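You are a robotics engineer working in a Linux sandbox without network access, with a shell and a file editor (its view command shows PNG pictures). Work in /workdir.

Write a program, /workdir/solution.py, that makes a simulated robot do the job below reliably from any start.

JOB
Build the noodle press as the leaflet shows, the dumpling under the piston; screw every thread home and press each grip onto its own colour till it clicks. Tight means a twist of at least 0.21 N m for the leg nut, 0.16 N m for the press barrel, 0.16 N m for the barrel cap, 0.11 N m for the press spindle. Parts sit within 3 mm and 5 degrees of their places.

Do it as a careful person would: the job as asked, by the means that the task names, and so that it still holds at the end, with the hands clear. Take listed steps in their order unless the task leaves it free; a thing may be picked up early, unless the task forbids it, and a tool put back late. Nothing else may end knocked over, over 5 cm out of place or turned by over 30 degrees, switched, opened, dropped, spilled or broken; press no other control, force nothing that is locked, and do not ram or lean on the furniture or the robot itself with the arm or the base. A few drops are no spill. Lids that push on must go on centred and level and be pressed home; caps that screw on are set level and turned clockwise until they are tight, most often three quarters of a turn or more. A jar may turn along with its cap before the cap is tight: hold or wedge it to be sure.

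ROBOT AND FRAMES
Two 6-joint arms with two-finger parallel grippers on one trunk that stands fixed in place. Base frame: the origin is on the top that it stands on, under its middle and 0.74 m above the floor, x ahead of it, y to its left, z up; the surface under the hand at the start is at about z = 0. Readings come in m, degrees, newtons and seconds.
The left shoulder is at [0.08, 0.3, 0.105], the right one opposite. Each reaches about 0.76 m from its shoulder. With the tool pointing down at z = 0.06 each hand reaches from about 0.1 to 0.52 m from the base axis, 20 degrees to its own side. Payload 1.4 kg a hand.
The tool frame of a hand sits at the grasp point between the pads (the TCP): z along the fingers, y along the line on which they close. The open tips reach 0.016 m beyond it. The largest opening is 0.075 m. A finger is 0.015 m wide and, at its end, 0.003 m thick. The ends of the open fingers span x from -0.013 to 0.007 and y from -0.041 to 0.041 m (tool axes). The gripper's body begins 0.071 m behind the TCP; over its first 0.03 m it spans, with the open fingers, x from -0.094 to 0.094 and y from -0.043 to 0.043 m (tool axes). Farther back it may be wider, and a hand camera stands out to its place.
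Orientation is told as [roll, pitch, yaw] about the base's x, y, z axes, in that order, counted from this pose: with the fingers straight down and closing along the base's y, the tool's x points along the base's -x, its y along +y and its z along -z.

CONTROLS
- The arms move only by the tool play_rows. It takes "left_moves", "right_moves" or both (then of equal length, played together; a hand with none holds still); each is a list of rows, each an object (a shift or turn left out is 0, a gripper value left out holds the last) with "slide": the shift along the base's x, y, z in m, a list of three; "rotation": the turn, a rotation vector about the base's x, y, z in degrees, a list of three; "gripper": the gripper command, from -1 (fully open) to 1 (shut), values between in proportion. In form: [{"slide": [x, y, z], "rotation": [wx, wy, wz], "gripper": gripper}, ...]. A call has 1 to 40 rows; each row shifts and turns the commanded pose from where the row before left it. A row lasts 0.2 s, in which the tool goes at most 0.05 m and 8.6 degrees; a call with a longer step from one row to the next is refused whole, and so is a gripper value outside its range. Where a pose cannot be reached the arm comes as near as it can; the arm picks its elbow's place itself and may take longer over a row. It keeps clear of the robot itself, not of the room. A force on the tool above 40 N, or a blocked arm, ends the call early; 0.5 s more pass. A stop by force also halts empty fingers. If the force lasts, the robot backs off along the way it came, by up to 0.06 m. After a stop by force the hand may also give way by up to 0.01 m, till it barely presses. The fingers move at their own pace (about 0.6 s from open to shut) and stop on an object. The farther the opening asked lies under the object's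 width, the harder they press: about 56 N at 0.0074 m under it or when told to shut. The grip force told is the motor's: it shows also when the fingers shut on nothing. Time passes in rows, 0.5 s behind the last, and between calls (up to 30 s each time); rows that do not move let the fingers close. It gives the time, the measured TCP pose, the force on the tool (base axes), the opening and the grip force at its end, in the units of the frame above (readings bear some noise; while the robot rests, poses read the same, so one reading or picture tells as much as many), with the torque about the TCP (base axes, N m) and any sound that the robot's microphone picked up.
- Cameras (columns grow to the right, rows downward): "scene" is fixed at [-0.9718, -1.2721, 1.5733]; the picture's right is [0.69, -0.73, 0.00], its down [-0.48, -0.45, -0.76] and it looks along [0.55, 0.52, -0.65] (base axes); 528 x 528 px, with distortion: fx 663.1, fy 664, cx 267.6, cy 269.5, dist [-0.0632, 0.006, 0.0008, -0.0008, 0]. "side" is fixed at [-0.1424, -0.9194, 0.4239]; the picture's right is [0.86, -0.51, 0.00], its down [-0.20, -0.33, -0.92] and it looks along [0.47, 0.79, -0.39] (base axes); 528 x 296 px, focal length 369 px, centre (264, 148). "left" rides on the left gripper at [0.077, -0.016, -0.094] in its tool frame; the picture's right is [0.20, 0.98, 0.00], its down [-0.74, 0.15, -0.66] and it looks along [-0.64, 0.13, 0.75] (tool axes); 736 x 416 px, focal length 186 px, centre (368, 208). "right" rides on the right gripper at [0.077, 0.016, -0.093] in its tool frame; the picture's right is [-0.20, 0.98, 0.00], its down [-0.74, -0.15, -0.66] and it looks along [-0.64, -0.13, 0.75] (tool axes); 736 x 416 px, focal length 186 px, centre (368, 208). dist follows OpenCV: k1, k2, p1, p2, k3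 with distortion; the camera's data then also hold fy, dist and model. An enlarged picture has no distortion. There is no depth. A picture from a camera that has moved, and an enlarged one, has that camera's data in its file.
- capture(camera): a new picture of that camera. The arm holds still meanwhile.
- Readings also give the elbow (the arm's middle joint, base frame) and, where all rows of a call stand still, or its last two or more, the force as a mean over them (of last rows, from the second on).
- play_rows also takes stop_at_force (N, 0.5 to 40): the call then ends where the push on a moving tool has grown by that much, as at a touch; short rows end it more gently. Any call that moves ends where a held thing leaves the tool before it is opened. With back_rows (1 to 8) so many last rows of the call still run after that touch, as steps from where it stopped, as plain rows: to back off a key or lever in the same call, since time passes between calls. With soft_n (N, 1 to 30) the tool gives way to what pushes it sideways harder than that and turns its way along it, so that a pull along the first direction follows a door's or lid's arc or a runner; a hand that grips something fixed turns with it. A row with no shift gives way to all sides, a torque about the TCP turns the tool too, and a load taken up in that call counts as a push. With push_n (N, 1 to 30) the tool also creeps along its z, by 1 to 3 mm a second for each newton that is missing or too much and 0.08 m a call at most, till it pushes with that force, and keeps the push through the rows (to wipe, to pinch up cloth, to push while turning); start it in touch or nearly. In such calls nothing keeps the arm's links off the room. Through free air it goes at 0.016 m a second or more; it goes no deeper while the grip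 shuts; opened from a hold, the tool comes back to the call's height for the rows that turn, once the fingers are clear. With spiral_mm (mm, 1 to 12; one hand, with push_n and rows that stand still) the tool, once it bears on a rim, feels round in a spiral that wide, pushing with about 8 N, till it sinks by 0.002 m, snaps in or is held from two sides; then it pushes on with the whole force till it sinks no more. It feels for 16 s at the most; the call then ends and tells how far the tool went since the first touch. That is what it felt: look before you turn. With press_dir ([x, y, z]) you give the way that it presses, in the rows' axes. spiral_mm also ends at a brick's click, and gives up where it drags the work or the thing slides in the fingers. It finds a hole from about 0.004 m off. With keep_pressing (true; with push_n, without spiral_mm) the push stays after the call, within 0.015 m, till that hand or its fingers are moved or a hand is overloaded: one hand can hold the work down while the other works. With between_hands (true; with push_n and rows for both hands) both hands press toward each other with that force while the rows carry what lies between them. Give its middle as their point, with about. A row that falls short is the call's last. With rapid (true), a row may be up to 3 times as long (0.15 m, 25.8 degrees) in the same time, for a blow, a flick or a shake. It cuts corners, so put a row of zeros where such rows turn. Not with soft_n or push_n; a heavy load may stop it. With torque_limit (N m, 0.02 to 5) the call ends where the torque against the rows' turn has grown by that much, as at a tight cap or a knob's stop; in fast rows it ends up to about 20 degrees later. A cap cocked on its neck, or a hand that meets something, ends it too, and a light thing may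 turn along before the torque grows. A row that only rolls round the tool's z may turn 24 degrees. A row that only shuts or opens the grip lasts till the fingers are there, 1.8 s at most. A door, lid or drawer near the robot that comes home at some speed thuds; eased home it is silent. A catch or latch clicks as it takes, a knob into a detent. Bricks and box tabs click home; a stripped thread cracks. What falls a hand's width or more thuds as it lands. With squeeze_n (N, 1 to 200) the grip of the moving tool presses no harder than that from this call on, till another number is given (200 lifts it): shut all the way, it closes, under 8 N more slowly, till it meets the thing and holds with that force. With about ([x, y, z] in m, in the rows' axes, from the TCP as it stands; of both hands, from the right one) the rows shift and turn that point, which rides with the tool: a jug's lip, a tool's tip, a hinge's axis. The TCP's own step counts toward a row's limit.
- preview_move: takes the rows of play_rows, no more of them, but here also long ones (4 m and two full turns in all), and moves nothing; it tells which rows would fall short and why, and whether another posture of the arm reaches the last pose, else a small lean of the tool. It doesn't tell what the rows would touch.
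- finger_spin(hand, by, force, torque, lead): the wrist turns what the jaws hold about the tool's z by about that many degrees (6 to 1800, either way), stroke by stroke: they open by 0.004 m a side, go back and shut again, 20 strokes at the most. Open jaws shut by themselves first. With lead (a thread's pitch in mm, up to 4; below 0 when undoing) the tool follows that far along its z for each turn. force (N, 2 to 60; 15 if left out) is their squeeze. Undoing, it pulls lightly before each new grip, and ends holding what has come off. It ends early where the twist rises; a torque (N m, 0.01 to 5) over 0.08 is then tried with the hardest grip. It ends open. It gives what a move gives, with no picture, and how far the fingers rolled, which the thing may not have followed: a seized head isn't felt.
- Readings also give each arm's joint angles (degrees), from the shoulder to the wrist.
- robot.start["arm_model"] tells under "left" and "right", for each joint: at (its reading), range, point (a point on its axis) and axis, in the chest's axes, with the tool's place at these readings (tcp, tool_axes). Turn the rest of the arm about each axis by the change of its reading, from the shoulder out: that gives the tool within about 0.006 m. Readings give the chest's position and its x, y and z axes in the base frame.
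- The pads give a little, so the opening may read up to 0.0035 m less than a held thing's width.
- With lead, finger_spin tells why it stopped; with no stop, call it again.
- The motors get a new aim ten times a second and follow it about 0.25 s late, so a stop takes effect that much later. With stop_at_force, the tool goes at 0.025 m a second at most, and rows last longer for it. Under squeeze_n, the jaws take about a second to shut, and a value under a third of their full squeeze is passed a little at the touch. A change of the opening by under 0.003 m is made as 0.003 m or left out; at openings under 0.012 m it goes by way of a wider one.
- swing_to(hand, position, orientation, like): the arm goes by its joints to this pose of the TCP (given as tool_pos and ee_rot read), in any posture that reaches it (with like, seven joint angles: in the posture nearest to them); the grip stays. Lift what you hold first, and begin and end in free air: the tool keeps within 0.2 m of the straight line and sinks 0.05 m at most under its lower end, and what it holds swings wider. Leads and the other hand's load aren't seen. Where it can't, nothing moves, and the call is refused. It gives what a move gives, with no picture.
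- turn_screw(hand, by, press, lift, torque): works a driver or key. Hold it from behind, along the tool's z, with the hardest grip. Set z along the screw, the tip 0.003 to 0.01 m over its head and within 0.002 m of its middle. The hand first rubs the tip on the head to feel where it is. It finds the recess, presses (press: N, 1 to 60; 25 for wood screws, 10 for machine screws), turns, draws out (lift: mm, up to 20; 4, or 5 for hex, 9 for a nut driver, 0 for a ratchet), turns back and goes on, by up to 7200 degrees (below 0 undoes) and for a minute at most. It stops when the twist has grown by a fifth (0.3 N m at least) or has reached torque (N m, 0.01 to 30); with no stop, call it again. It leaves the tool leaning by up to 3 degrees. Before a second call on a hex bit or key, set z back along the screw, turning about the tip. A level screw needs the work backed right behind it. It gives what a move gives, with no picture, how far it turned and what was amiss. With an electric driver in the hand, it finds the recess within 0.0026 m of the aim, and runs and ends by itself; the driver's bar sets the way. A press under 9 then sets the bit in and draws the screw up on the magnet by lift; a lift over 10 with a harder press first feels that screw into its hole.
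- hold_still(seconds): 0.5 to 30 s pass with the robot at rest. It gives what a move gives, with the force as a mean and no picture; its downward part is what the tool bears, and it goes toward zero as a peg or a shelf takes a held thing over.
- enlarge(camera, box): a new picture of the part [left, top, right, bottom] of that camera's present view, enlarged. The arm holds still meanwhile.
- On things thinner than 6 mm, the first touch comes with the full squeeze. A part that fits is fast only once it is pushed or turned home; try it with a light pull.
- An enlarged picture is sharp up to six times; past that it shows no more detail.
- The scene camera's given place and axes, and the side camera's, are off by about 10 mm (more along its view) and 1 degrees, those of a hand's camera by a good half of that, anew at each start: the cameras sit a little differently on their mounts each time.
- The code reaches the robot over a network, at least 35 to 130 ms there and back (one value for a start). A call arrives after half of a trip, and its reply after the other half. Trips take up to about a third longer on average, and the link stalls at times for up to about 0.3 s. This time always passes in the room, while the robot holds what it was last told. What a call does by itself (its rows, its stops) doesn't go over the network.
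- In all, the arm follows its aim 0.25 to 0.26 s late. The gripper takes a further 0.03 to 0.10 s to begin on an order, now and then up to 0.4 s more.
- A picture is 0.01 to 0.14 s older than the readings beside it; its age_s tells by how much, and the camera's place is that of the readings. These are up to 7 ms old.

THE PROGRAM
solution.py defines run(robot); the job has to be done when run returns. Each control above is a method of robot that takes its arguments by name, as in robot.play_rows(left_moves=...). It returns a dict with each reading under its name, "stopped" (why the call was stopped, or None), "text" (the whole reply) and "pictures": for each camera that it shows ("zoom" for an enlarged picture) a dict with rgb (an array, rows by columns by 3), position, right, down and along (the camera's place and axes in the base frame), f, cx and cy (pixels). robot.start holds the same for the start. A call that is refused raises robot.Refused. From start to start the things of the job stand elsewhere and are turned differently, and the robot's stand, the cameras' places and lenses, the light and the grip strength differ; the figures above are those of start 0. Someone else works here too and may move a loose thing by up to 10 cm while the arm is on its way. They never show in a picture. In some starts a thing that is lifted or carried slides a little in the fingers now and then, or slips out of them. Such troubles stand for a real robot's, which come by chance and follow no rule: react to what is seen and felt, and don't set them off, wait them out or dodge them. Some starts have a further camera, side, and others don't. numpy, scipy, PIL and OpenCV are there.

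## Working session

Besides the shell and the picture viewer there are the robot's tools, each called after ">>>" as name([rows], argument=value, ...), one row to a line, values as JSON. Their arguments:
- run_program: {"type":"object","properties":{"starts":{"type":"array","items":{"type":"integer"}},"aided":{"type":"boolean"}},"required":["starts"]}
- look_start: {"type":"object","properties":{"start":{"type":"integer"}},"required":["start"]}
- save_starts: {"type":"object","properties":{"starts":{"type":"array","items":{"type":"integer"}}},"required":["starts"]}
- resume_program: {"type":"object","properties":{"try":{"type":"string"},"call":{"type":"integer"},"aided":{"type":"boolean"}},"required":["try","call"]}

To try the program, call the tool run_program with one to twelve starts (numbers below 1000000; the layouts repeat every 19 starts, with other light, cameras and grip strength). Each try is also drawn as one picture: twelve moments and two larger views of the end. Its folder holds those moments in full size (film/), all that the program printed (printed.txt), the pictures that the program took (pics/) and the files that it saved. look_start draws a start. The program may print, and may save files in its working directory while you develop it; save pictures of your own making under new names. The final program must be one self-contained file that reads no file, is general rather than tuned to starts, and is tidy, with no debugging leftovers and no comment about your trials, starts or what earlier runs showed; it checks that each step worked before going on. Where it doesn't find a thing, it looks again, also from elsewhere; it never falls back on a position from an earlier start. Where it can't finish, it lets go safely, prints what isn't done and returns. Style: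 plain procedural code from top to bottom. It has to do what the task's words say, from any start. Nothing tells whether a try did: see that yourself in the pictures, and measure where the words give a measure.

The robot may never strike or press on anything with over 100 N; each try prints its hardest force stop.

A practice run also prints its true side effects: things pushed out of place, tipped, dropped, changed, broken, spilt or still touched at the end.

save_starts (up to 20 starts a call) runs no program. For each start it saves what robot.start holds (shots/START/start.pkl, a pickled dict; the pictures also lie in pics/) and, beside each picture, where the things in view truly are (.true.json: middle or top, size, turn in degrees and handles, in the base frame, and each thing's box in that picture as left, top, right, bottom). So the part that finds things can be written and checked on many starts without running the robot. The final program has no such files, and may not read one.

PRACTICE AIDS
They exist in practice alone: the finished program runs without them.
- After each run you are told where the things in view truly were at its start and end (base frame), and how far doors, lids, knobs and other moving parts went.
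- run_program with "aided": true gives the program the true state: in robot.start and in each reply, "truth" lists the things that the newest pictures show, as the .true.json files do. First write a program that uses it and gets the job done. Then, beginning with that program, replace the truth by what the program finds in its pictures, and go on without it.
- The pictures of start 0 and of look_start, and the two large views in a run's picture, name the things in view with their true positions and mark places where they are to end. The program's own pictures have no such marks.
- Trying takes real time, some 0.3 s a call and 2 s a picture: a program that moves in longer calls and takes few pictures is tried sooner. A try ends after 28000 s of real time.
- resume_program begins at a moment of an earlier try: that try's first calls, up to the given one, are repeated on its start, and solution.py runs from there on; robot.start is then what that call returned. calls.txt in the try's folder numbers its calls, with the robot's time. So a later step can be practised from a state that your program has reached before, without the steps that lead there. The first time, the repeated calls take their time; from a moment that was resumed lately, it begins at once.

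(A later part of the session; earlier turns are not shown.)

```bash
cd /workdir && cat src/p7_handling.py
```

```text
# ---------------------------------------------------------------- taking and setting down

OPENING = 14 * MM
SEEN = 0.45
BULK = hand_balls(0.02)[::2]
GRASPS = {  # pads' place (x, y) and heights on the part, width, directions, side tilt, dislike
    "dish": [((0, 48.5), (19,), 4, (0,), -33, 0)],
    "leg": [((0, 0), (52, 60), 14, (0,), 0, 0)],
    "plate": [((0, 0), (18.5, 21), 62, range(0, 120, 15), 0, 0), ((0, 52), (9, 11), 26, (90, 270), 0, 1)],
    "nut": [((0, 0), (10.5, 12), 27, (0,), 0, 0)],
    "die": [((0, 0), (15, 17), 54, (0,), 0, 0)],
    "barrel": [((0, 0), (36, 48, 62, 72), 55, (0,), 0, 0)],
    "dumpling": [((0, 0), (22, 28.5), 42, (0,), 0, -0.3)],
    "piston": [((0, 0), (25, 27), 16, (0,), 0, 0)],
    "cap": [((0, 0), (22, 24), 31, (0,), 0, 0), ((0, 0), (10,), 62, (0,), 0, 0.3)],
    "spindle": [((0, 0), (56,), 16, (0, 180), 0, 0)],
}
GIRTHS = {  # the heights and widths at which a part that is tipped over can be held from any side
    "leg": ((52, 14), (62, 14), (34, 14), (12, 14), (86, 8)), "nut": ((9, 27), (6, 27)), "die": ((7.5, 54),),
    "barrel": ((48, 55), (64, 55), (32, 55)), "dumpling": ((18, 42),), "piston": ((5, 48), (22, 16)),
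    "cap": ((6.5, 62), (20, 31)), "spindle": ((28, 12), (14, 12), (42, 12)),
    "red grip": ((17, 20.6), (10, 20.6)), "green grip": ((17, 20.6), (10, 20.6))}
LENGTHS = {"nut": 14, "red grip": 28, "green grip": 28}


def grasps_of(entries):
    """The tool's poses in the part's frame, the widths between the pads, and how little each is liked."""
    tools, widths, dislikes = [], [], []
    tilts = np.arange(-30, 80, 7.5)
    for place, heights, width, yaws, side_tilt, dislike in entries:
        for rank, height in enumerate(heights):
            for yaw in yaws:
                tools.append(pose(np.array([*place, height]) * MM) @ spin(2, yaw * DEG) @ spin(0, side_tilt * DEG)
                             @ spin(1, -tilts * DEG) @ DOWNWARD @ pose(-PAD))
                widths.append(np.full(len(tilts), width * MM))
                dislikes.append(dislike + 0.3 * rank + np.abs(tilts) / 60)
    return np.concatenate(tools), np.concatenate(widths), np.concatenate(dislikes)


def grasps_all_round(name):
    """The same for a part that is tipped over."""
    tools, widths, dislikes = [], [], []
    tilts = np.arange(-180, 180, 7.5)
    for shy in (0, 2.5, 5):
        hand = raised(shy * MM) @ DOWNWARD @ pose(-PAD)
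        for rank, (height, width) in enumerate(GIRTHS[kind_of(name)]):
            for yaw in (90, 270) if name == "spindle" else (0,):
                tools.append(raised(height * MM) @ spin(2, yaw * DEG) @ spin(1, -tilts * DEG) @ hand)
                widths.append(np.full(len(tilts), width * MM))
                dislikes.append(0.2 * rank + shy / 8 + np.abs(tilts - 60) / 120)
        if kind_of(name) in LENGTHS:
            tools.append(raised(LENGTHS[kind_of(name)] / 2 * MM) @ spin(0, np.array([90, -90]) * DEG) @ hand)
            widths.append(np.full(2, LENGTHS[kind_of(name)] * MM))
            dislikes.append(np.full(2, 0.6 + shy / 8))
    return np.concatenate(tools), np.concatenate(widths), np.concatenate(dislikes)


def likenesses(name):
    """The turns that leave a part as it was."""
    turns = spin(2, np.arange(0, 360, 360 / (SHAPES[kind_of(name)]["repeats"] or 24)) * DEG)
    return np.concatenate([turns, turns @ raised(36 * MM) @ DOWNWARD]) if name == "dumpling" else turns


def height_over_table(tools, balls):
    return (tools[..., 2, :3] @ balls[:, :3].T + tools[..., 2, 3:] - balls[:, 3]).min(axis=-1)


def strain(side, tools):
    """How awkward tool poses are for an arm; infinite where it can't take them."""
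    joints = joints_for(side, tools, roughly=True)
    room, reach = joint_room(joints), length(tools[..., :2, 3] - ROOT[side][:2])
    cost = np.exp(-np.maximum(room, 0) / (8 * DEG)) + 0.25 * joints[..., 5] ** 2 + 0.8 * joints[..., 4] ** 2
    cost += (np.maximum(np.abs(joints[..., 2] - 7 * DEG) - 45 * DEG, 0) / (20 * DEG)) ** 2 + (np.maximum(reach - 0.35, 0) / 0.12) ** 2
    return np.where((room > 1.5 * DEG) & (height_over_table(tools, BULK) > -3 * MM), cost, np.inf)


def drawn_back(tools, distance):
    return tools @ raised(-distance)


def back_off_distance(name, grasp):
    """How far the open hand has to go back along its fingers to be clear of the part."""
    return np.clip(0.028 - apply(inverse(grasp), parts[name]["corners"])[:, 2].min(), 0.035, 0.07)


def path_cost(side, tools):
    """The strain of the worst of the poses along the first axis."""
    return strain(side, tools).max(axis=0)


def open_gap(width):
    return np.clip(width + OPENING, 24 * MM, WIDEST)


def release_gap(name, width):
    """The barrel leaves the fingers little room to open."""
    return min(width + (4.5 if name in ("dumpling", "piston") else 11) * MM, WIDEST)


def lift_of(name):
    return 0.04 if belief["parent"][name] else 0.025


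def pick_poses(name, tools):
    return np.array([tools, drawn_back(tools, 0.025), drawn_back(tools, 0.05), raised(lift_of(name)) @ tools])


def place_poses(tools, frames, rise, sweep):
    """The tool where it sets a part down, as it then draws back or turns the part, and where it came from."""
    after = [frames @ spin(2, -share * sweep) @ inverse(frames) @ tools if sweep else drawn_back(tools, 0.04 * share)
             for share in (0.5, 1)]
    return np.array([tools, *after, raised(rise) @ tools])


def screening(side, paths):
    """What each path (the poses along the first axis) costs because the spindle's other pin blocks the camera's view."""
    if "spindle" not in rig["done"]:
        return 0.0
    sight = apply(paths, np.linspace(belief["value"][side + " camera"][:3, 3], 2 * PAD, 15)[:10])
    pins = apply(where("spindle"), [(x * MM, 0, 0.075) for x in PIN_X.values()])
    return 1.5 * (length(sight[..., None, :] - pins) < 0.022).any(axis=(0, 2, 3))


def crowding(side, paths, gap, skip=()):
    """What each path costs for lack of room; infinite where the arm would touch."""
    room = clearance(side, joints_for(side, paths), gap, skip=[OTHER[side], *skip])
    cost = np.exp(-room.min(axis=0) / (1.5 * MM)) + np.exp(-room[-1] / (8 * MM)) + screening(side, paths)
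    return np.where(room.min(axis=0) > 0.7 * MM, cost, np.inf)


def plan_move(name, goals, rise, sweep=0.0, sides=SIDES):
    """The cheapest arm and grasp, as a tool pose in the part's frame, that takes the part to one of the goals."""
    upright = lean(where(name) @ likenesses(name)).min() < 25 * DEG and lean(goals).min() < 25 * DEG
    all_round = kind_of(name) in GIRTHS and not (upright and kind_of(name) in GRASPS)
    grasps, widths, dislikes = grasps_all_round(name) if all_round else grasps_of(GRASPS[kind_of(name)])
    dislikes += rig["unrest"] * chance.random(len(dislikes))
    turned_grasps = likenesses(name)[None] @ grasps[:, None]
    picks = pick_poses(name, where(name) @ turned_grasps)
    places = place_poses(goals[None] @ grasps[:, None], goals[None], rise, sweep)
    best = {"cost": np.inf}
    for side in sides:
        pick_costs, place_costs = 0.5 * path_cost(side, picks), path_cost(side, places)
        pick_costs += rig["unrest"] * (chance.random(pick_costs.shape[1]) + chance.random())
        bounds = pick_costs.min(axis=1) + place_costs.min(axis=1) + dislikes
        for number in np.argsort(bounds):
            if not bounds[number] < best["cost"] - 0.3:
                break
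            gap, ways = open_gap(widths[number]), np.argsort(place_costs[number])[:12]
            pick_costs[number] += crowding(side, picks[:3, number], gap)
            if pick_costs[number].min() == np.inf:
                continue
            cramped = crowding(side, places[:, number, ways], release_gap(name, widths[number]), [name])
            place_cost = (place_costs[number, ways] + cramped).min()
            costs = pick_costs[number] + place_cost + dislikes[number]
            for way in np.argsort(costs):
                if costs[way] < best["cost"] and permitted(side, picks[2::-1, number, way], gap + 4 * MM):
                    best = {"side": side, "grasp": turned_grasps[number, way], "width": widths[number], "gap": gap,
                            "cost": costs[way], "placing": place_cost + dislikes[number]}
    return best if best["cost"] < np.inf else None


def crooked_grasps(side, name, straight, gap):
    """Bends these grasps a little, round by round, to find room for the hand; tells the best with what they are worth."""
    limits = np.array([5 * MM, 0, 2 * MM, 28 * DEG, 4 * DEG, 28 * DEG])
    skews = chance.uniform(-1, 1, (len(straight), 6))
    for _ in range(3):
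        grasps = straight @ pose(PAD) @ nudge(skews * limits) @ pose(-PAD)
        paths = pick_poses(name, where(name) @ grasps)[:3]
        kept = np.flatnonzero(path_cost(side, paths) < np.inf)[:800]
        if not len(kept):
            return
        room = clearance(side, joints_for(side, paths[:, kept]), gap, skip=[OTHER[side]]).min(axis=0)
        worth = np.minimum(room / MM, 2.5) - 0.7 * length(skews[kept]) ** 2
        yield worth.max(), grasps[kept[worth.argmax()]]
        chosen = np.repeat(kept[np.argsort(-worth)[:20]], 20)
        straight, skews = straight[chosen], np.clip(skews[chosen] + 0.25 * chance.normal(size=(len(chosen), 6)), -1, 1)


def plan_rescue(name):
    """Any grasp at all that gets hold of an awkwardly lying part."""
    grasps, widths, _ = grasps_all_round(name) if kind_of(name) in GIRTHS else grasps_of(GRASPS[kind_of(name)])
    plans = []
    for side in SIDES:
        for width in np.unique(widths):
            straight = chance.choice(likenesses(name), 12000) @ chance.choice(grasps[widths == width], 12000)
            gap = min(width + chance.uniform(6, 12) * MM, WIDEST)
            plans += [{"side": side, "grasp": grasp, "width": width, "gap": gap, "cost": chance.random() * rig["unrest"] - worth,
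                       "crooked": True} for worth, grasp in crooked_grasps(side, name, straight, gap) if worth > -4]
    for plan in sorted(plans, key=lambda one: one["cost"]):
        if permitted(plan["side"], pick_poses(name, where(name) @ plan["grasp"])[2::-1], plan["gap"] + 4 * MM):
            return plan
    raise Trouble("no grasp was found")


def settle(side, tool, near=0.5 * MM):
    """Brings the tool to a true pose close by, making up for the joints' friction."""
    for _ in range(3):
        miss = twist_of(inverse(where(side)) @ tool)
        if length(miss[:3]) < near and length(miss[3:]) < near / 0.08:
            return
        play(side, joints_for(side, tool), 0.5)


def inspect(side, *names, around=None):
    """Fits the named parts, and others that show, in a close-up; tells how well the named ones matched."""
    picture = close_up(side, np.vstack([corners_of(name) for name in names]) if around is None else around, 1.5)
    matches = track_all(picture, dict.fromkeys(names)) if picture else {}
    return [matches.get(name) or 0.0 for name in names]


def fresh_view(first, name):
    """Takes the first arm's camera, or else the other's, to a fresh view of the part; tells which, if any."""
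    points = apply(where(name), np.vstack(parts[name]["edges"])[::3, :3])
    steep = (68, 90) if belief["parent"][name] == "barrel" and name != "cap" else (25, 85)
    nearest = 0.11 + max(rig["floor"] - middle_of(name)[2], 0)
    for side, farthest in ((first, nearest + 0.11), (first, nearest + 0.2), (OTHER[first], nearest + 0.2)):
        park(OTHER[side])
        choices = np.vstack([viewpoints(side, middle_of(name), (nearest, farthest), steep) for _ in range(2)])
        choices = choices[np.argsort(length(choices - arms[side]["joints"]))[:50]]
        eyes = (true_chain(side, choices)[:, 6] @ belief["value"][side + " camera"])[:, :3, 3]
        shown = np.array([np.mean(~hidden_by_parts(eye, points)) for eye in eyes])
        for index in np.argsort(-shown / (1 + 0.15 * length(choices - arms[side]["joints"])))[:3]:
            if travel(side, choices[index]):
                return side
    return None


def look_from_elsewhere(side, name):
    """Tells how well the part matches in a fresh view."""
    side = fresh_view(side, name)
    return inspect(side, belief["parent"][name] or name, name, around=corners_of(name))[1] if side else 0.0


def confirm(side, name):
    """Makes sure that a part which the hand has let go of shows where it is believed to be."""
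    if inspect(side, belief["parent"][name] or name, name, around=corners_of(name))[1] > SEEN:
        return
    withdraw(side)
    for slack in (1, 3):
        doubt(name, slack * spread(1, 1, 1.5, 2))
        if look_from_elsewhere(side, name) > SEEN:
            return
    lose(name)
    raise Trouble("it is not where it was put")


def wrong_way_round(side, name):
    """Whether a close-up shows that the part lies the other way round; the belief then follows."""
    picture = close_up(side, corners_of(name), 1.9) if name != "dumpling" else None
    if picture is None:
        return False
    scores = []
    for _ in range(2):
        result = fit_loosely(name, picture, spread(2.5, 2.5, 2, 2)) or {"match": 0, "extent": 0}
        edges = result["extent"] * max(result["match"] - 0.35, 0)
        scores.append(pin_colours(picture, where(name)) if name == "spindle" else edges)
        turn_round(name)
    if scores[1] < (scores[0] + 0.35 if name == "spindle" else 1.07 * scores[0] + 1):
        return False
    turn_round(name)
    loosen(name, spread(2.5, 2.5, 2, 2))
    track(name, picture)
    return True


def grip_part(side, name, plan):
    """Shuts the hand on the part; on the dumpling so lightly that it keeps no dent."""
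    squeeze, squash, slack = (4.5, 6, 6) if name == "dumpling" else (200, 1.5, 4)
    set_gap(side, 0, squeeze_n=squeeze)
    if name == "dumpling":
        order("hold_still", seconds=0.5)
    if abs(arms[side]["gap"] - plan["width"] + squash * MM) > slack * MM:
        doubt(name, spread(3, 1, 1, 3))
        raise Trouble("the fingers did not close on it")
    doubt(name, np.array([0.5 * MM, 2 * MM, 0.5 * MM, 1.5 * DEG, 1 * DEG, 2 * DEG]), plan["grasp"] @ pose(PAD))
    rig["last rest"][name] = belief["parent"][name], belief["value"][name]
    attach(name, side)
    gap = arms[side]["gap"]
    arms[side].update({"held width": plan["width"], "least gap": max(0.35 * plan["width"], min(gap - 4.5 * MM, 0.75 * gap))})


def note_squared(side, name, grasp):
    """Takes in that the pads have centred the part between them, and have squared it up if its sides are flat."""
    flat = (0.25 if kind_of(name) == "leg" else 1.5) * DEG
    if name not in ("dish", "dumpling"):
        constrain(name, side, inverse(grasp), np.array([0.1, 0.3 * MM, 0.1, flat, 1, flat]), grasp @ pose(PAD))


def play_in_hand(name):
    """By how many mm a part may slide along itself in the hand and still look much the same."""
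    return 2.5 if kind_of(name) == "leg" else 0.25


def check_held(side, name, match):
    """Makes sure that the part shows in the hand, if need be where it has slid or swung to."""
    for _ in range(2):
        if match > SEEN - 0.1:
            return
        loosen(name, np.array([8 * MM, 1 * MM, 8 * MM, 2 * DEG, 25 * DEG, 2 * DEG]))
        match = inspect(side, name)[0]
    if match < SEEN:
        raise Trouble("it does not show in the hand")


def approach(name, plan):
    """Brings the open hand before the part and makes sure that the part is still there."""
    side, grasp = plan["side"], plan["grasp"]
    back = back_off_distance(name, grasp)
    park(OTHER[side])
    set_gap(side, plan["gap"], squeeze_n=200)
    while back > 0.02 and strain(side, drawn_back(where(name) @ grasp, back)) == np.inf:
        back -= 0.005
    if not travel(side, joints_for(side, drawn_back(where(name) @ grasp, back))):
        raise Trouble("the way to it is blocked")
    look_round(side, LOOSE_PARTS)
    if name in parts and inspect(side, name)[0] < 0.4:
        lose(name)
    if name not in parts or length(miss_of(side, drawn_back(where(name) @ grasp, back))[:3]) > 0.02:
        raise Trouble("it is no longer where it was")
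    if (name in rig["last seen"] or "grip" in name) and wrong_way_round(side, name):
        raise Trouble("it lies the other way round")
    path = pick_poses(name, where(name) @ grasp)[2::-1]
    if clearance(side, joints_for(side, path), plan["gap"], skip=[name, OTHER[side]]).min() < (-5 if "crooked" in plan else -1.5) * MM:
        raise Trouble("something is in the hand's way")
    if not permitted(side, path, plan["gap"]):
        raise Trouble("the hand would come too near the robot's body")
    settle(side, drawn_back(where(name) @ grasp, back), 1.5 * MM)


def holds_fast(side):
    """Pulls lightly, and tells whether the held part has caught in its thread."""
    heights = []
    for _ in range(3):
        slide_to(side, raised(2.5 * MM) @ where(side), 0.1, touch=True)
        heights.append(where(side)[2, 3])
    if heights[-1] - heights[0] > 3 * MM:
        return False
    slide_to(side, raised(-1 * MM) @ where(side), 0.1, touch=True)
    return True


def comes_free(side, name):
    """Whether the part that has just been gripped can be lifted; the hand lets go of one that is fast in its thread."""
    holder, rest = rig["last rest"][name]
    if kind_of(name) not in THREADS or holder not in rig["done"] or not holds_fast(side):
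        return True
    let_go(side, name, holder)
    believe(name, raised(rest[2, 3]) @ spin(2, heading(rest)), spread(0.3, 2, 0.3, 3), holder)
    return False


def take(name, plan):
    """Picks the part up as planned."""
    side, grasp, lift = plan["side"], plan["grasp"], lift_of(name)
    approach(name, plan)
    if slide_to(side, drawn_back(where(name) @ grasp, 0.008), 0.4) or length(arms[side]["force"]) > 18:
        raise Trouble("the hand met something")
    inspect(side, name)
    slide_to(side, where(name) @ grasp, 0.2)
    settle(side, where(name) @ grasp, 0.8 * MM)
    grip_part(side, name, plan)
    if not comes_free(side, name):
        raise Trouble("it is fast in its thread already")
    inspect(side, name)
    lifted = raised(lift) @ where(side)
    upward = "crooked" not in plan and permitted(side, lifted[None], arms[side]["gap"])
    slide_to(side, lifted if upward else raised(3 * MM) @ drawn_back(where(side), 0.045), 0.3)
    if "crooked" in plan:
        loosen(name, spread(2, 2, 10, 10))
    else:
        doubt(name, spread(0.3, play_in_hand(name), 0.7, 0.7))
        note_squared(side, name, grasp)
    check_held(side, name, inspect(side, name)[0])


def reachable_goals(side, name, goals, rise, sweep=0.0):
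    """The numbers of the goals to which the held part can be taken, the handiest first."""
    places = place_poses(tool_for(name, goals), goals, rise, sweep)
    costs = path_cost(side, places) + screening(side, places) + rig["unrest"] * chance.random(len(goals))
    ways = np.argsort(costs)[:24]
    room = clearance(side, joints_for(side, places[:, ways]), arms[side]["gap"] + 0.006).min(axis=0)
    costs = np.where(room > -1.5 * MM, costs[ways] + np.exp(-room.clip(-0.01) / (1.5 * MM)), np.inf)
    return ways[np.argsort(costs)[:np.isfinite(costs).sum()]]


def hover(side, name, goals, rise, sweep=0.0):
    """Carries the held part to that height over the best of the goals and tells which."""
    for way in reachable_goals(side, name, goals, rise, sweep)[:3]:
        if travel(side, joints_for(side, raised(rise) @ tool_for(name, goals[way]))):
            doubt(name, spread(0.2, play_in_hand(name), 0.5, 0.5))
            return way
    raise Trouble("its place can't be reached with this grasp")


def tool_for(name, frame):
    """The tool's pose that puts the held part at this one."""
    return frame @ inverse(belief["value"][name])


def miss_of(name, frame):
    """What the part lacks of being at this pose, along and about the pose's axes."""
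    return twist_of(inverse(frame) @ where(name))


def let_go(side, name, holder):
    """Opens the hand; the part stays with the holder, or on the table."""
    attach(name, holder)
    set_gap(side, release_gap(name, arms[side]["held width"]))


def draw_back(side, back=0.04):
    """Takes the hand back along its fingers, and on till it has room."""
    while back > 0.005 and strain(side, drawn_back(where(side), back)) == np.inf:
        back -= 0.005
    slide_to(side, drawn_back(where(side), back), 0.5)
    get_clear(side)


def lower(side, name, frame):
    """Lowers the held part till it is at that pose or sits on something, or till the camera is about to."""
    for _ in range(12):
        above = (where(name) - frame)[2, 3]
        step = min(above + 1.2 * MM, 4.5 * MM)
        if height_over_table(where(side), CAMERA_BALLS) < step - 2 * MM:
            return
        slide_to(side, raised(-step) @ where(side), 0.1, touch=True)
        if above < 3.3 * MM or above - (where(name) - frame)[2, 3] < 0.3 * step:
            return


def withdraw(side):
    """Takes a hand away from whatever it is near."""
    if held_by(side):
        for _ in range(4):
            if room_at(side, arms[side]["joints"][None])[0] < 4 * MM:
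                slide_to(side, raised(0.015) @ where(side), 0.3)
        get_clear(side)
    elif room_at(side, arms[side]["joints"][None])[0] < 0.7 * TRAVEL_ROOM or arms[side]["grip"] > 2:
        set_gap(side, min(arms[side]["gap"] + 0.012, WIDEST))
        draw_back(side)


def free_places(name, sides):
    """Bare places for the part, no nearer to the table's ends than things have stood; the handiest for these arms first."""
    cells = np.stack(np.meshgrid(np.arange(0.06, 0.44, 0.02), np.arange(*rig["table span"], 0.02), 0), axis=-1).reshape(-1, 3)
    room = np.min([distance_to(model, apply(inverse(where(other)), cells + 0.005 * UP))
                   for other, model in parts.items() if other != name], axis=0)
    room = np.minimum(room, length(cells - where("base")[:3, 3]) - 0.125) - parts[name]["radius"]
    on_mat = (length(cells[:, None] - rig["mat"]) < parts[name]["radius"] + 0.012).sum(axis=1) > 2
    reaches = np.array([length((cells - ROOT[side])[:, :2]) for side in sides])
    costs = np.square(np.maximum(reaches - 0.26, 0.2 - reaches).clip(0) / 0.12).sum(axis=0) + 2 * np.exp(-room / 0.025)
    costs += chance.uniform(0, 0.3, len(cells))
    usable = np.flatnonzero((room > 0.015) & ~on_mat)
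    return cells[usable[np.argsort(costs[usable])]]


def come_to_rest(name, frame):
    """The pose in which a part comes to lie that is let go on the table at this one."""
    rests = spin(0, np.array(TIPS[kind_of(name)]) * DEG)[:, None] @ likenesses(name)
    top = max(rests[..., 2, :3].reshape(-1, 3) @ frame[:3, :3].T, key=lambda direction: direction[2])
    rocked = Rotation.align_vectors(UP, top)[0].as_matrix() @ frame[:3, :3]
    return pose(apply(frame, parts[name]["middle"]) * [1, 1, 0]) @ on_table(name, pose(axes=rocked))


def set_down(side, name, frames):
    """Sets the held part down on the table at the best of these poses."""
    frame = frames[hover(side, name, frames, 0.02)]
    inspect(side, name)
    slide_to(side, tool_for(name, raised(5 * MM) @ frame), 0.3)
    lower(side, name, frame)
    let_go(side, name, None)
    draw_back(side)
    believe(name, come_to_rest(name, where(name)), FIXED)
    loosen(name, spread(2.5, 0.3, 0.3, 3))
    confirm(side, name)


def put_aside(side, name):
    """Sets the held part down on a bare place: in a way that it can rest if the hand allows that, else as it is held."""
    places = pose(free_places(name, [side])[:24:4])[:, None]
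    rests = np.concatenate([frame @ likenesses(name) for _, frame in resting_poses(name, True)])
    as_held = spin(2, np.arange(0, 360, 15) * DEG) @ on_table(name, pose(axes=where(name)[:3, :3]))
    for poses, height in ((rests, 0), (rests, 6), (as_held, 0), (as_held, 6), (rests, 20), (as_held, 20), (as_held, 50)):
        frames = (raised(height * MM) @ places @ poses).reshape(-1, 4, 4)
        if len(reachable_goals(side, name, frames, 0.02)):
            break
    set_down(side, name, frames)
```

```bash
cd /workdir && cat src/p8_fitting.py; cat dev/exp_redo.py; cat dev/full.py; cat dev/ed.py; cat dev/build.py
```

```text
# ---------------------------------------------------------------- putting parts in

ENTRIES = {
    # heights over the seat in mm at which the part meets its mouth and at which the hand has taken it far enough,
    # the radius of the fit (below 0 if the part has the hole), and the tilt in degrees with which it is worked in
    "dish": (3.5, 0, 40, 0),
    "leg": (22, 0, 9.9, 15),
    "plate": (25.6, 0, -4.75, 0),
    "nut": (15.6, 7, -4, 12),
    "die": (7, 0, 27, 6),
    "barrel": (7, 5.6, -31, 6),
    "dumpling": (75, 56, 21, 0),
    "piston": (39, 2, 24, 7),
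    "cap": (10, 8, -28, 6),
    "spindle": (21, 18, 6, 0),
    "red grip": (17.7, 4, -3.8, 12),
    "green grip": (17.7, 4, -3.8, 12),
}


def move_part(side, name, frames, pace=0.5, touch=False):
    """Takes the held part through these poses."""
    return play(side, joints_for(side, tool_for(name, frames)), pace, touch=touch)


def tipped(name, mouth, azimuth, shift, height, share=1.0):
    """The part over its mouth, tipped toward the azimuth, its lowest point that far past the wall and that high."""
    radius, tilt = ENTRIES[kind_of(name)][2:]
    toe = pose([abs(radius) * MM, 0, 0])
    return (mouth @ spin(2, azimuth) @ pose([np.sign(radius) * shift, 0, height]) @ toe @ spin(1, share * tilt * DEG)
            @ inverse(toe) @ spin(2, -azimuth))


def tip_in(side, name, mouth, azimuth):
    """Dips one edge of the part past the rim, slides it against the wall and stands the part up."""
    radius, tilt = ENTRIES[kind_of(name)][2:]
    aside, dip = min(3.5, 0.5 * abs(radius)) * MM, min(2.2, abs(radius) * tilt * DEG) * MM
    for height in (7 * MM, 2.5 * MM, -dip):
        move_part(side, name, tipped(name, mouth, azimuth, -aside, height))
    move_part(side, name, tipped(name, mouth, azimuth, 5 * MM, -dip), 0.08, touch=True)
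    upright = [tipped(name, mouth, azimuth, 4.5 * MM, -dip - (1 - share) * 2 * MM, share) for share in (0.5, 0)]
    move_part(side, name, np.array([*upright, mouth @ raised(-5 * MM)]), 0.3, touch=True)


def tipping_ways(side, name, mouth):
    """The azimuths toward which the part can be tipped, the easiest first; a grip must not push the spindle loose."""
    azimuths = np.arange(45, 405, 90 if kind_of(name) == "leg" else 30) * DEG
    if "grip" in name:
        pushes = -(mouth @ spin(2, azimuths))[:, :3, 0]
        azimuths = azimuths[np.cross((mouth - where("spindle"))[:3, 3], pushes)[:, 2] < 0.012]
    tools = tool_for(name, np.array([[tipped(name, mouth, one, shift, -2 * MM) for one in azimuths] for shift in (-4 * MM, 6 * MM)]))
    costs = path_cost(side, tools)
    room = clearance(side, joints_for(side, tools[0]), arms[side]["gap"])
    return [azimuths[index] for index in np.argsort(costs) if costs[index] < np.inf and room[index] > -0.5 * MM]


def work_down(side, name, frame):
    """Lowers a part that has entered, and rocks a leg or the plate where it jams on the way."""
    lower(side, name, frame)
    for _ in range(3 * (kind_of(name) in ("leg", "plate"))):
        jammed = 2 * MM < miss_of(name, frame)[2] < (ENTRIES[kind_of(name)][0] - 4) * MM
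        if not jammed or height_over_table(where(side), CAMERA_BALLS) < 4 * MM:
            return
        angles = np.linspace(0, 4 * np.pi, 25)[1:]
        sway = np.c_[np.cos(angles), np.sin(angles), -angles / 8, np.sin(angles), np.cos(angles), np.sin(angles / 2)]
        move_part(side, name, where(name) @ nudge(sway * spread(2, 2, 1.5, 1)), 0.25, touch=True)
        lower(side, name, frame)


def slack_of(name):
    """How far off its seat's axis a part may seem to be when it has gone in."""
    return {"dish": 3.5, "dumpling": 4, "piston": 2}.get(name, 1.4) * MM


def aim_at(side, name, mouth, attempt, felt):
    """Where to try the mouth this time; pictures err most along the line of sight, which the rim's felt height shows."""
    sight = mouth[:3, 3] - where(side + " camera")[:3, 3]
    sight /= length(sight)
    unsure = min(attempt, 4) / 4
    deeper = felt * sight[2] / max(sight[2] ** 2, 0.25) * chance.uniform(1 - unsure, 1)
    deeper += chance.normal() * unsure * 0.6 * MM / max(abs(sight[2]), 0.28)
    aside = chance.normal(size=6) * unsure * spread(0.5, 0, 0, min(1.5, 0.04 / parts[name]["girth"]))
    return pose(deeper * sight) @ mouth @ nudge(aside)


def push_in(side, name, mouth):
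    """Centres the part over the mouth and lowers it straight; a level hand, as on a grip, gives way the most."""
    move_part(side, name, mouth @ raised(5 * MM))
    settle(side, tool_for(name, mouth @ raised(2 * MM)), 0.7 * MM)
    move_part(side, name, mouth @ raised((-8 if "grip" in name else -4.5) * MM), 0.05, touch=True)
    if name == "spindle":
        move_part(side, name, mouth @ raised(-4 * MM) @ spin(2, -np.array([5, 10, 15, 20]) * DEG), 0.5, touch=True)


def enter(side, name, holder, seat):
    """Works the held part into the mouth over its seat, as far as the hand can take it; tells whether it went in."""
    height, enough, _, tilt = ENTRIES[kind_of(name)]
    shallow = height - enough < 3.2
    by_turns = shallow or "grip" in name
    felt = 0.0
    for attempt in range(8):
        mouth = aim_at(side, name, where(holder) @ seat @ raised(height * MM), attempt, felt)
        if strain(side, tool_for(name, mouth @ raised(-5 * MM))) == np.inf:
            break
        ways = tipping_ways(side, name, mouth) if tilt and not (by_turns and attempt % 2 == 0) else []
        if ways:
            tip_in(side, name, mouth, ways[attempt // (1 + by_turns) % min(len(ways), 4)])
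        else:
            push_in(side, name, mouth)
        doubt("base", spread(0.4, 0, 0, 0.2))
        for needed in (2.5 * MM, 0.8 * MM):
            if miss_of(name, mouth)[2] < -needed and not shallow or "grip" in name:
                work_down(side, name, where(holder) @ seat @ raised(enough * MM))
                miss = miss_of(name, mouth)
                if miss[2] < -6.5 * MM and length(miss[:2]) < 8 * MM:
                    return True
            look_at_fit(side, name, holder, seat)
            mouth = where(holder) @ seat @ raised(height * MM)
            miss = miss_of(name, mouth)
            centred = length(miss[:2]) < slack_of(name) * (1 + attempt / 6)
            if centred and name != "spindle" and miss[2] < (0 if shallow else -min(6, 0.45 * (height - enough))) * MM:
                return True
            if shallow or not centred or miss[2] > -0.8 * MM:
                break
        if shallow and length(miss[:2]) < 4 * MM and holds_fast(side):
            return True
        felt = np.clip(miss[2] + 0.4 * MM, -2 * MM, 2 * MM)
        slide_to(side, raised(8 * MM - miss_of(name, mouth)[2]) @ where(side), 0.2)
        look_at_fit(side, name, holder, seat)
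    slide_to(side, raised(0.025) @ where(side), 0.2)
    return False


def look_at_fit(side, name, holder, seat):
    around = np.vstack([corners_of(name), apply(where(holder) @ seat, parts[name]["corners"])])
    matches = inspect(side, holder, name, around=around)
    if rig["base astray"] and matches[0] < SEEN:
        lose("base")
        raise Trouble("the base is no longer where it was")
    check_held(side, name, matches[1])
import sys; sys.path.insert(0,'/workdir/dev')
from traced import *
import contextlib
def run(robot):
    eng.ATTEMPTS=6
    drops=[0]; _lg=eng.let_go; _as=eng.lies_askew
    def let_go(side,name,holder):
        if name=='dumpling' and holder=='barrel':
            drops[0]+=1
            if drops[0]==2:
                c=raised(18*MM)
                for tilt in (55,45,35,25):
                    fr=where('barrel')@raised(76*MM)@c@spin(2,np.arange(0,360,15)*DEG)@spin(1,tilt*DEG)@spin(2,-np.arange(0,360,15)*DEG)@inverse(c)@spin(2,heading(inverse(where('barrel'))@where(name)))@(np.eye(4))
                    tools=tool_for(name,fr); cost=strain(side,tools)+9*(clearance(side,joints_for(side,tools),arms[side]['gap']+.006)<.002)
                    if cost.min()<9: break
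                print('TUMBLE',tilt,cost.min())
                slide_to(side,raised(.02)@where(side),.3); slide_to(side,tools[cost.argmin()],.3); settle(side,tools[cost.argmin()])
        return _lg(side,name,holder)
    eng.let_go=let_go
    eng.lies_askew=lambda *a: _as(*a) or drops[0]==1
    with open('trace.txt','w',buffering=1) as f, contextlib.redirect_stdout(f):
        guard(whole)(robot)
    L=open('trace.txt').read().split('\n')
    keep=[l[:130] for l in L if l and not l.startswith((' ','==','[')) or 'FAILED' in l or 'ASKEW' in l or 'lies true' in l]
    print('\n'.join(keep[-25:]))
import sys; sys.path.insert(0,'/workdir/dev')
from traced import *
import contextlib
def run(robot):
    eng.ATTEMPTS=6
    with open('trace.txt','w',buffering=1) as f, contextlib.redirect_stdout(f):
        guard(whole)(robot)
    L=open('trace.txt').read().split('\n')
    keep=[l[:130] for l in L if l and not l.startswith((' ','==','[')) or 'FAILED' in l or 'SLID' in l]
    print('\n'.join(keep[-25:]))
def sub(path,a,b,count=1):
    path='/workdir/src/'+path if '/' not in path else path
    import glob; path=glob.glob(path+'*')[0]
    s=open(path).read(); assert a in s,(path,a); open(path,'w').write(s.replace(a,b,count))
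import glob, sys
src=''.join(open(f).read() for f in sorted(glob.glob('/workdir/src/p*.py')))
open('/workdir/dev/eng.py','w').write(src)
if 'final' in sys.argv: open('/workdir/solution.py','w').write(src)
print(src.count('\n'),'lines')
```

```bash
cd /workdir && python dev/dudrop2.py 104 2>&1 | tail -45; cat dev/dudrop2.py
```

```text
104_start0 1008 before [-2. -1. 37.] tilt 0 gap 35.7->42.7 dt 1.0 after 2.8 0 dyaw -15.0
104_start10 785 before [ 0. -1. 37.] tilt 0 gap 36.6->46.7 dt 0.9 after 3.2 0 dyaw 1.0
104_start10 997 before [-1. -1. 55.] tilt 55 gap 36.8->46.7 dt 1.0 after 1.0 63 dyaw -5.0
104_start10 1296 before [ 0.  0. 37.] tilt 180 gap 35.7->46.6 dt 1.0 after 2.8 180 dyaw -3.0
104_start10 1495 before [-1.  0. 36.] tilt 180 gap 35.4->41.9 dt 5.6 after 2.2 180 dyaw -41.0
104_start17 792 before [ 1.  1. 38.] tilt 0 gap 34.7->46.9 dt 1.0 after 1.4 0 dyaw 0.0
104_start17 1004 before [ 1.  1. 55.] tilt 55 gap 36.6->46.5 dt 1.0 after 1.0 94 dyaw -100.0
104_start17 1618 before [ 1. -1. 38.] tilt 180 gap 35.0->46.9 dt 1.0 after 2.2 180 dyaw -1.0
104_start17 1884 before [ 1.  1. 38.] tilt 180 gap 35.0->45.9 dt 1.0 after 2.8 180 dyaw -2.0
104_start17 2098 before [ 1.  1. 38.] tilt 180 gap 35.3->43.9 dt 1.0 after 4.1 180 dyaw 0.0
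104_start17 2304 before [ 1.  0. 38.] tilt 180 gap 36.3->46.5 dt 0.8 after 3.6 180 dyaw 6.0
104_start4 763 before [ 0.  2. 37.] tilt 0 gap 36.8->46.8 dt 1.1 after 2.0 0 dyaw 0.0
104_start4 989 before [ 0.  0. 53.] tilt 54 gap 36.8->46.8 dt 1.0 after 0.0 56 dyaw 2.0
104_start4 1488 before [ 0. -1. 37.] tilt 0 gap 36.0->47.0 dt 1.1 after 1.0 0 dyaw 0.0
104_start6 852 before [ 1.  0. 37.] tilt 0 gap 36.5->43.2 dt 1.0 after 1.4 0 dyaw -1.0
104_start7 745 before [ 0. -1. 38.] tilt 0 gap 36.7->44.0 dt 0.7 after 0.0 0 dyaw 0.0
104_start7 978 before [-1.  2. 57.] tilt 56 gap 36.7->46.7 dt 0.9 after 1.0 126 dyaw -181.0
import pickle,glob,numpy as np,sys
for f in sorted(glob.glob('/workdir/runs/*/log.pkl')):
    if int(f.split('/')[-2][:3])<int(sys.argv[1]): continue
    try: L=pickle.load(open(f,'rb'))
    except Exception: continue
    def get(d,w): 
        r=[t for t in d.get('truth') or [] if t['name']==w]; return r[0] if r else None
    prev=None
    for i,(n,c,kw,d) in enumerate(L):
        du,ba=get(d,'rice dumpling'),get(d,'press barrel')
        if not du or not ba: continue
        rel=(np.array(du['centre'])-ba['centre'])*1000
        if prev is not None and np.hypot(*prev[0][:2])<6 and prev[0][2]>25 and rel[2]<0 and np.hypot(*rel[:2])<6:
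            side='left' if 'left_moves' in kw else 'right'
            fin=[(get(x[3],'rice dumpling'),get(x[3],'press barrel')) for x in L[i:i+4]]; fin=[x for x in fin if x[0] and x[1]][-1]
            fr=(np.array(fin[0]['centre'])-fin[1]['centre'])*1000
            print(f.split('/')[-2],n,'before',prev[0].round(0),'tilt',prev[1],'gap %.1f->%.1f'%(prev[2].get(side+'_finger_gap',0)*1000,d.get(side+'_finger_gap',0)*1000),'dt %.1f'%(d['t']-prev[2]['t']),'after %.1f'%np.hypot(*fr[:2]),fin[0]['tilt'],'dyaw',fin[0]['yaw']-prev[3])
        prev=(rel,du['tilt'],d if 'left_tool_pos' in d else prev[2] if prev else d,du['yaw'])
```

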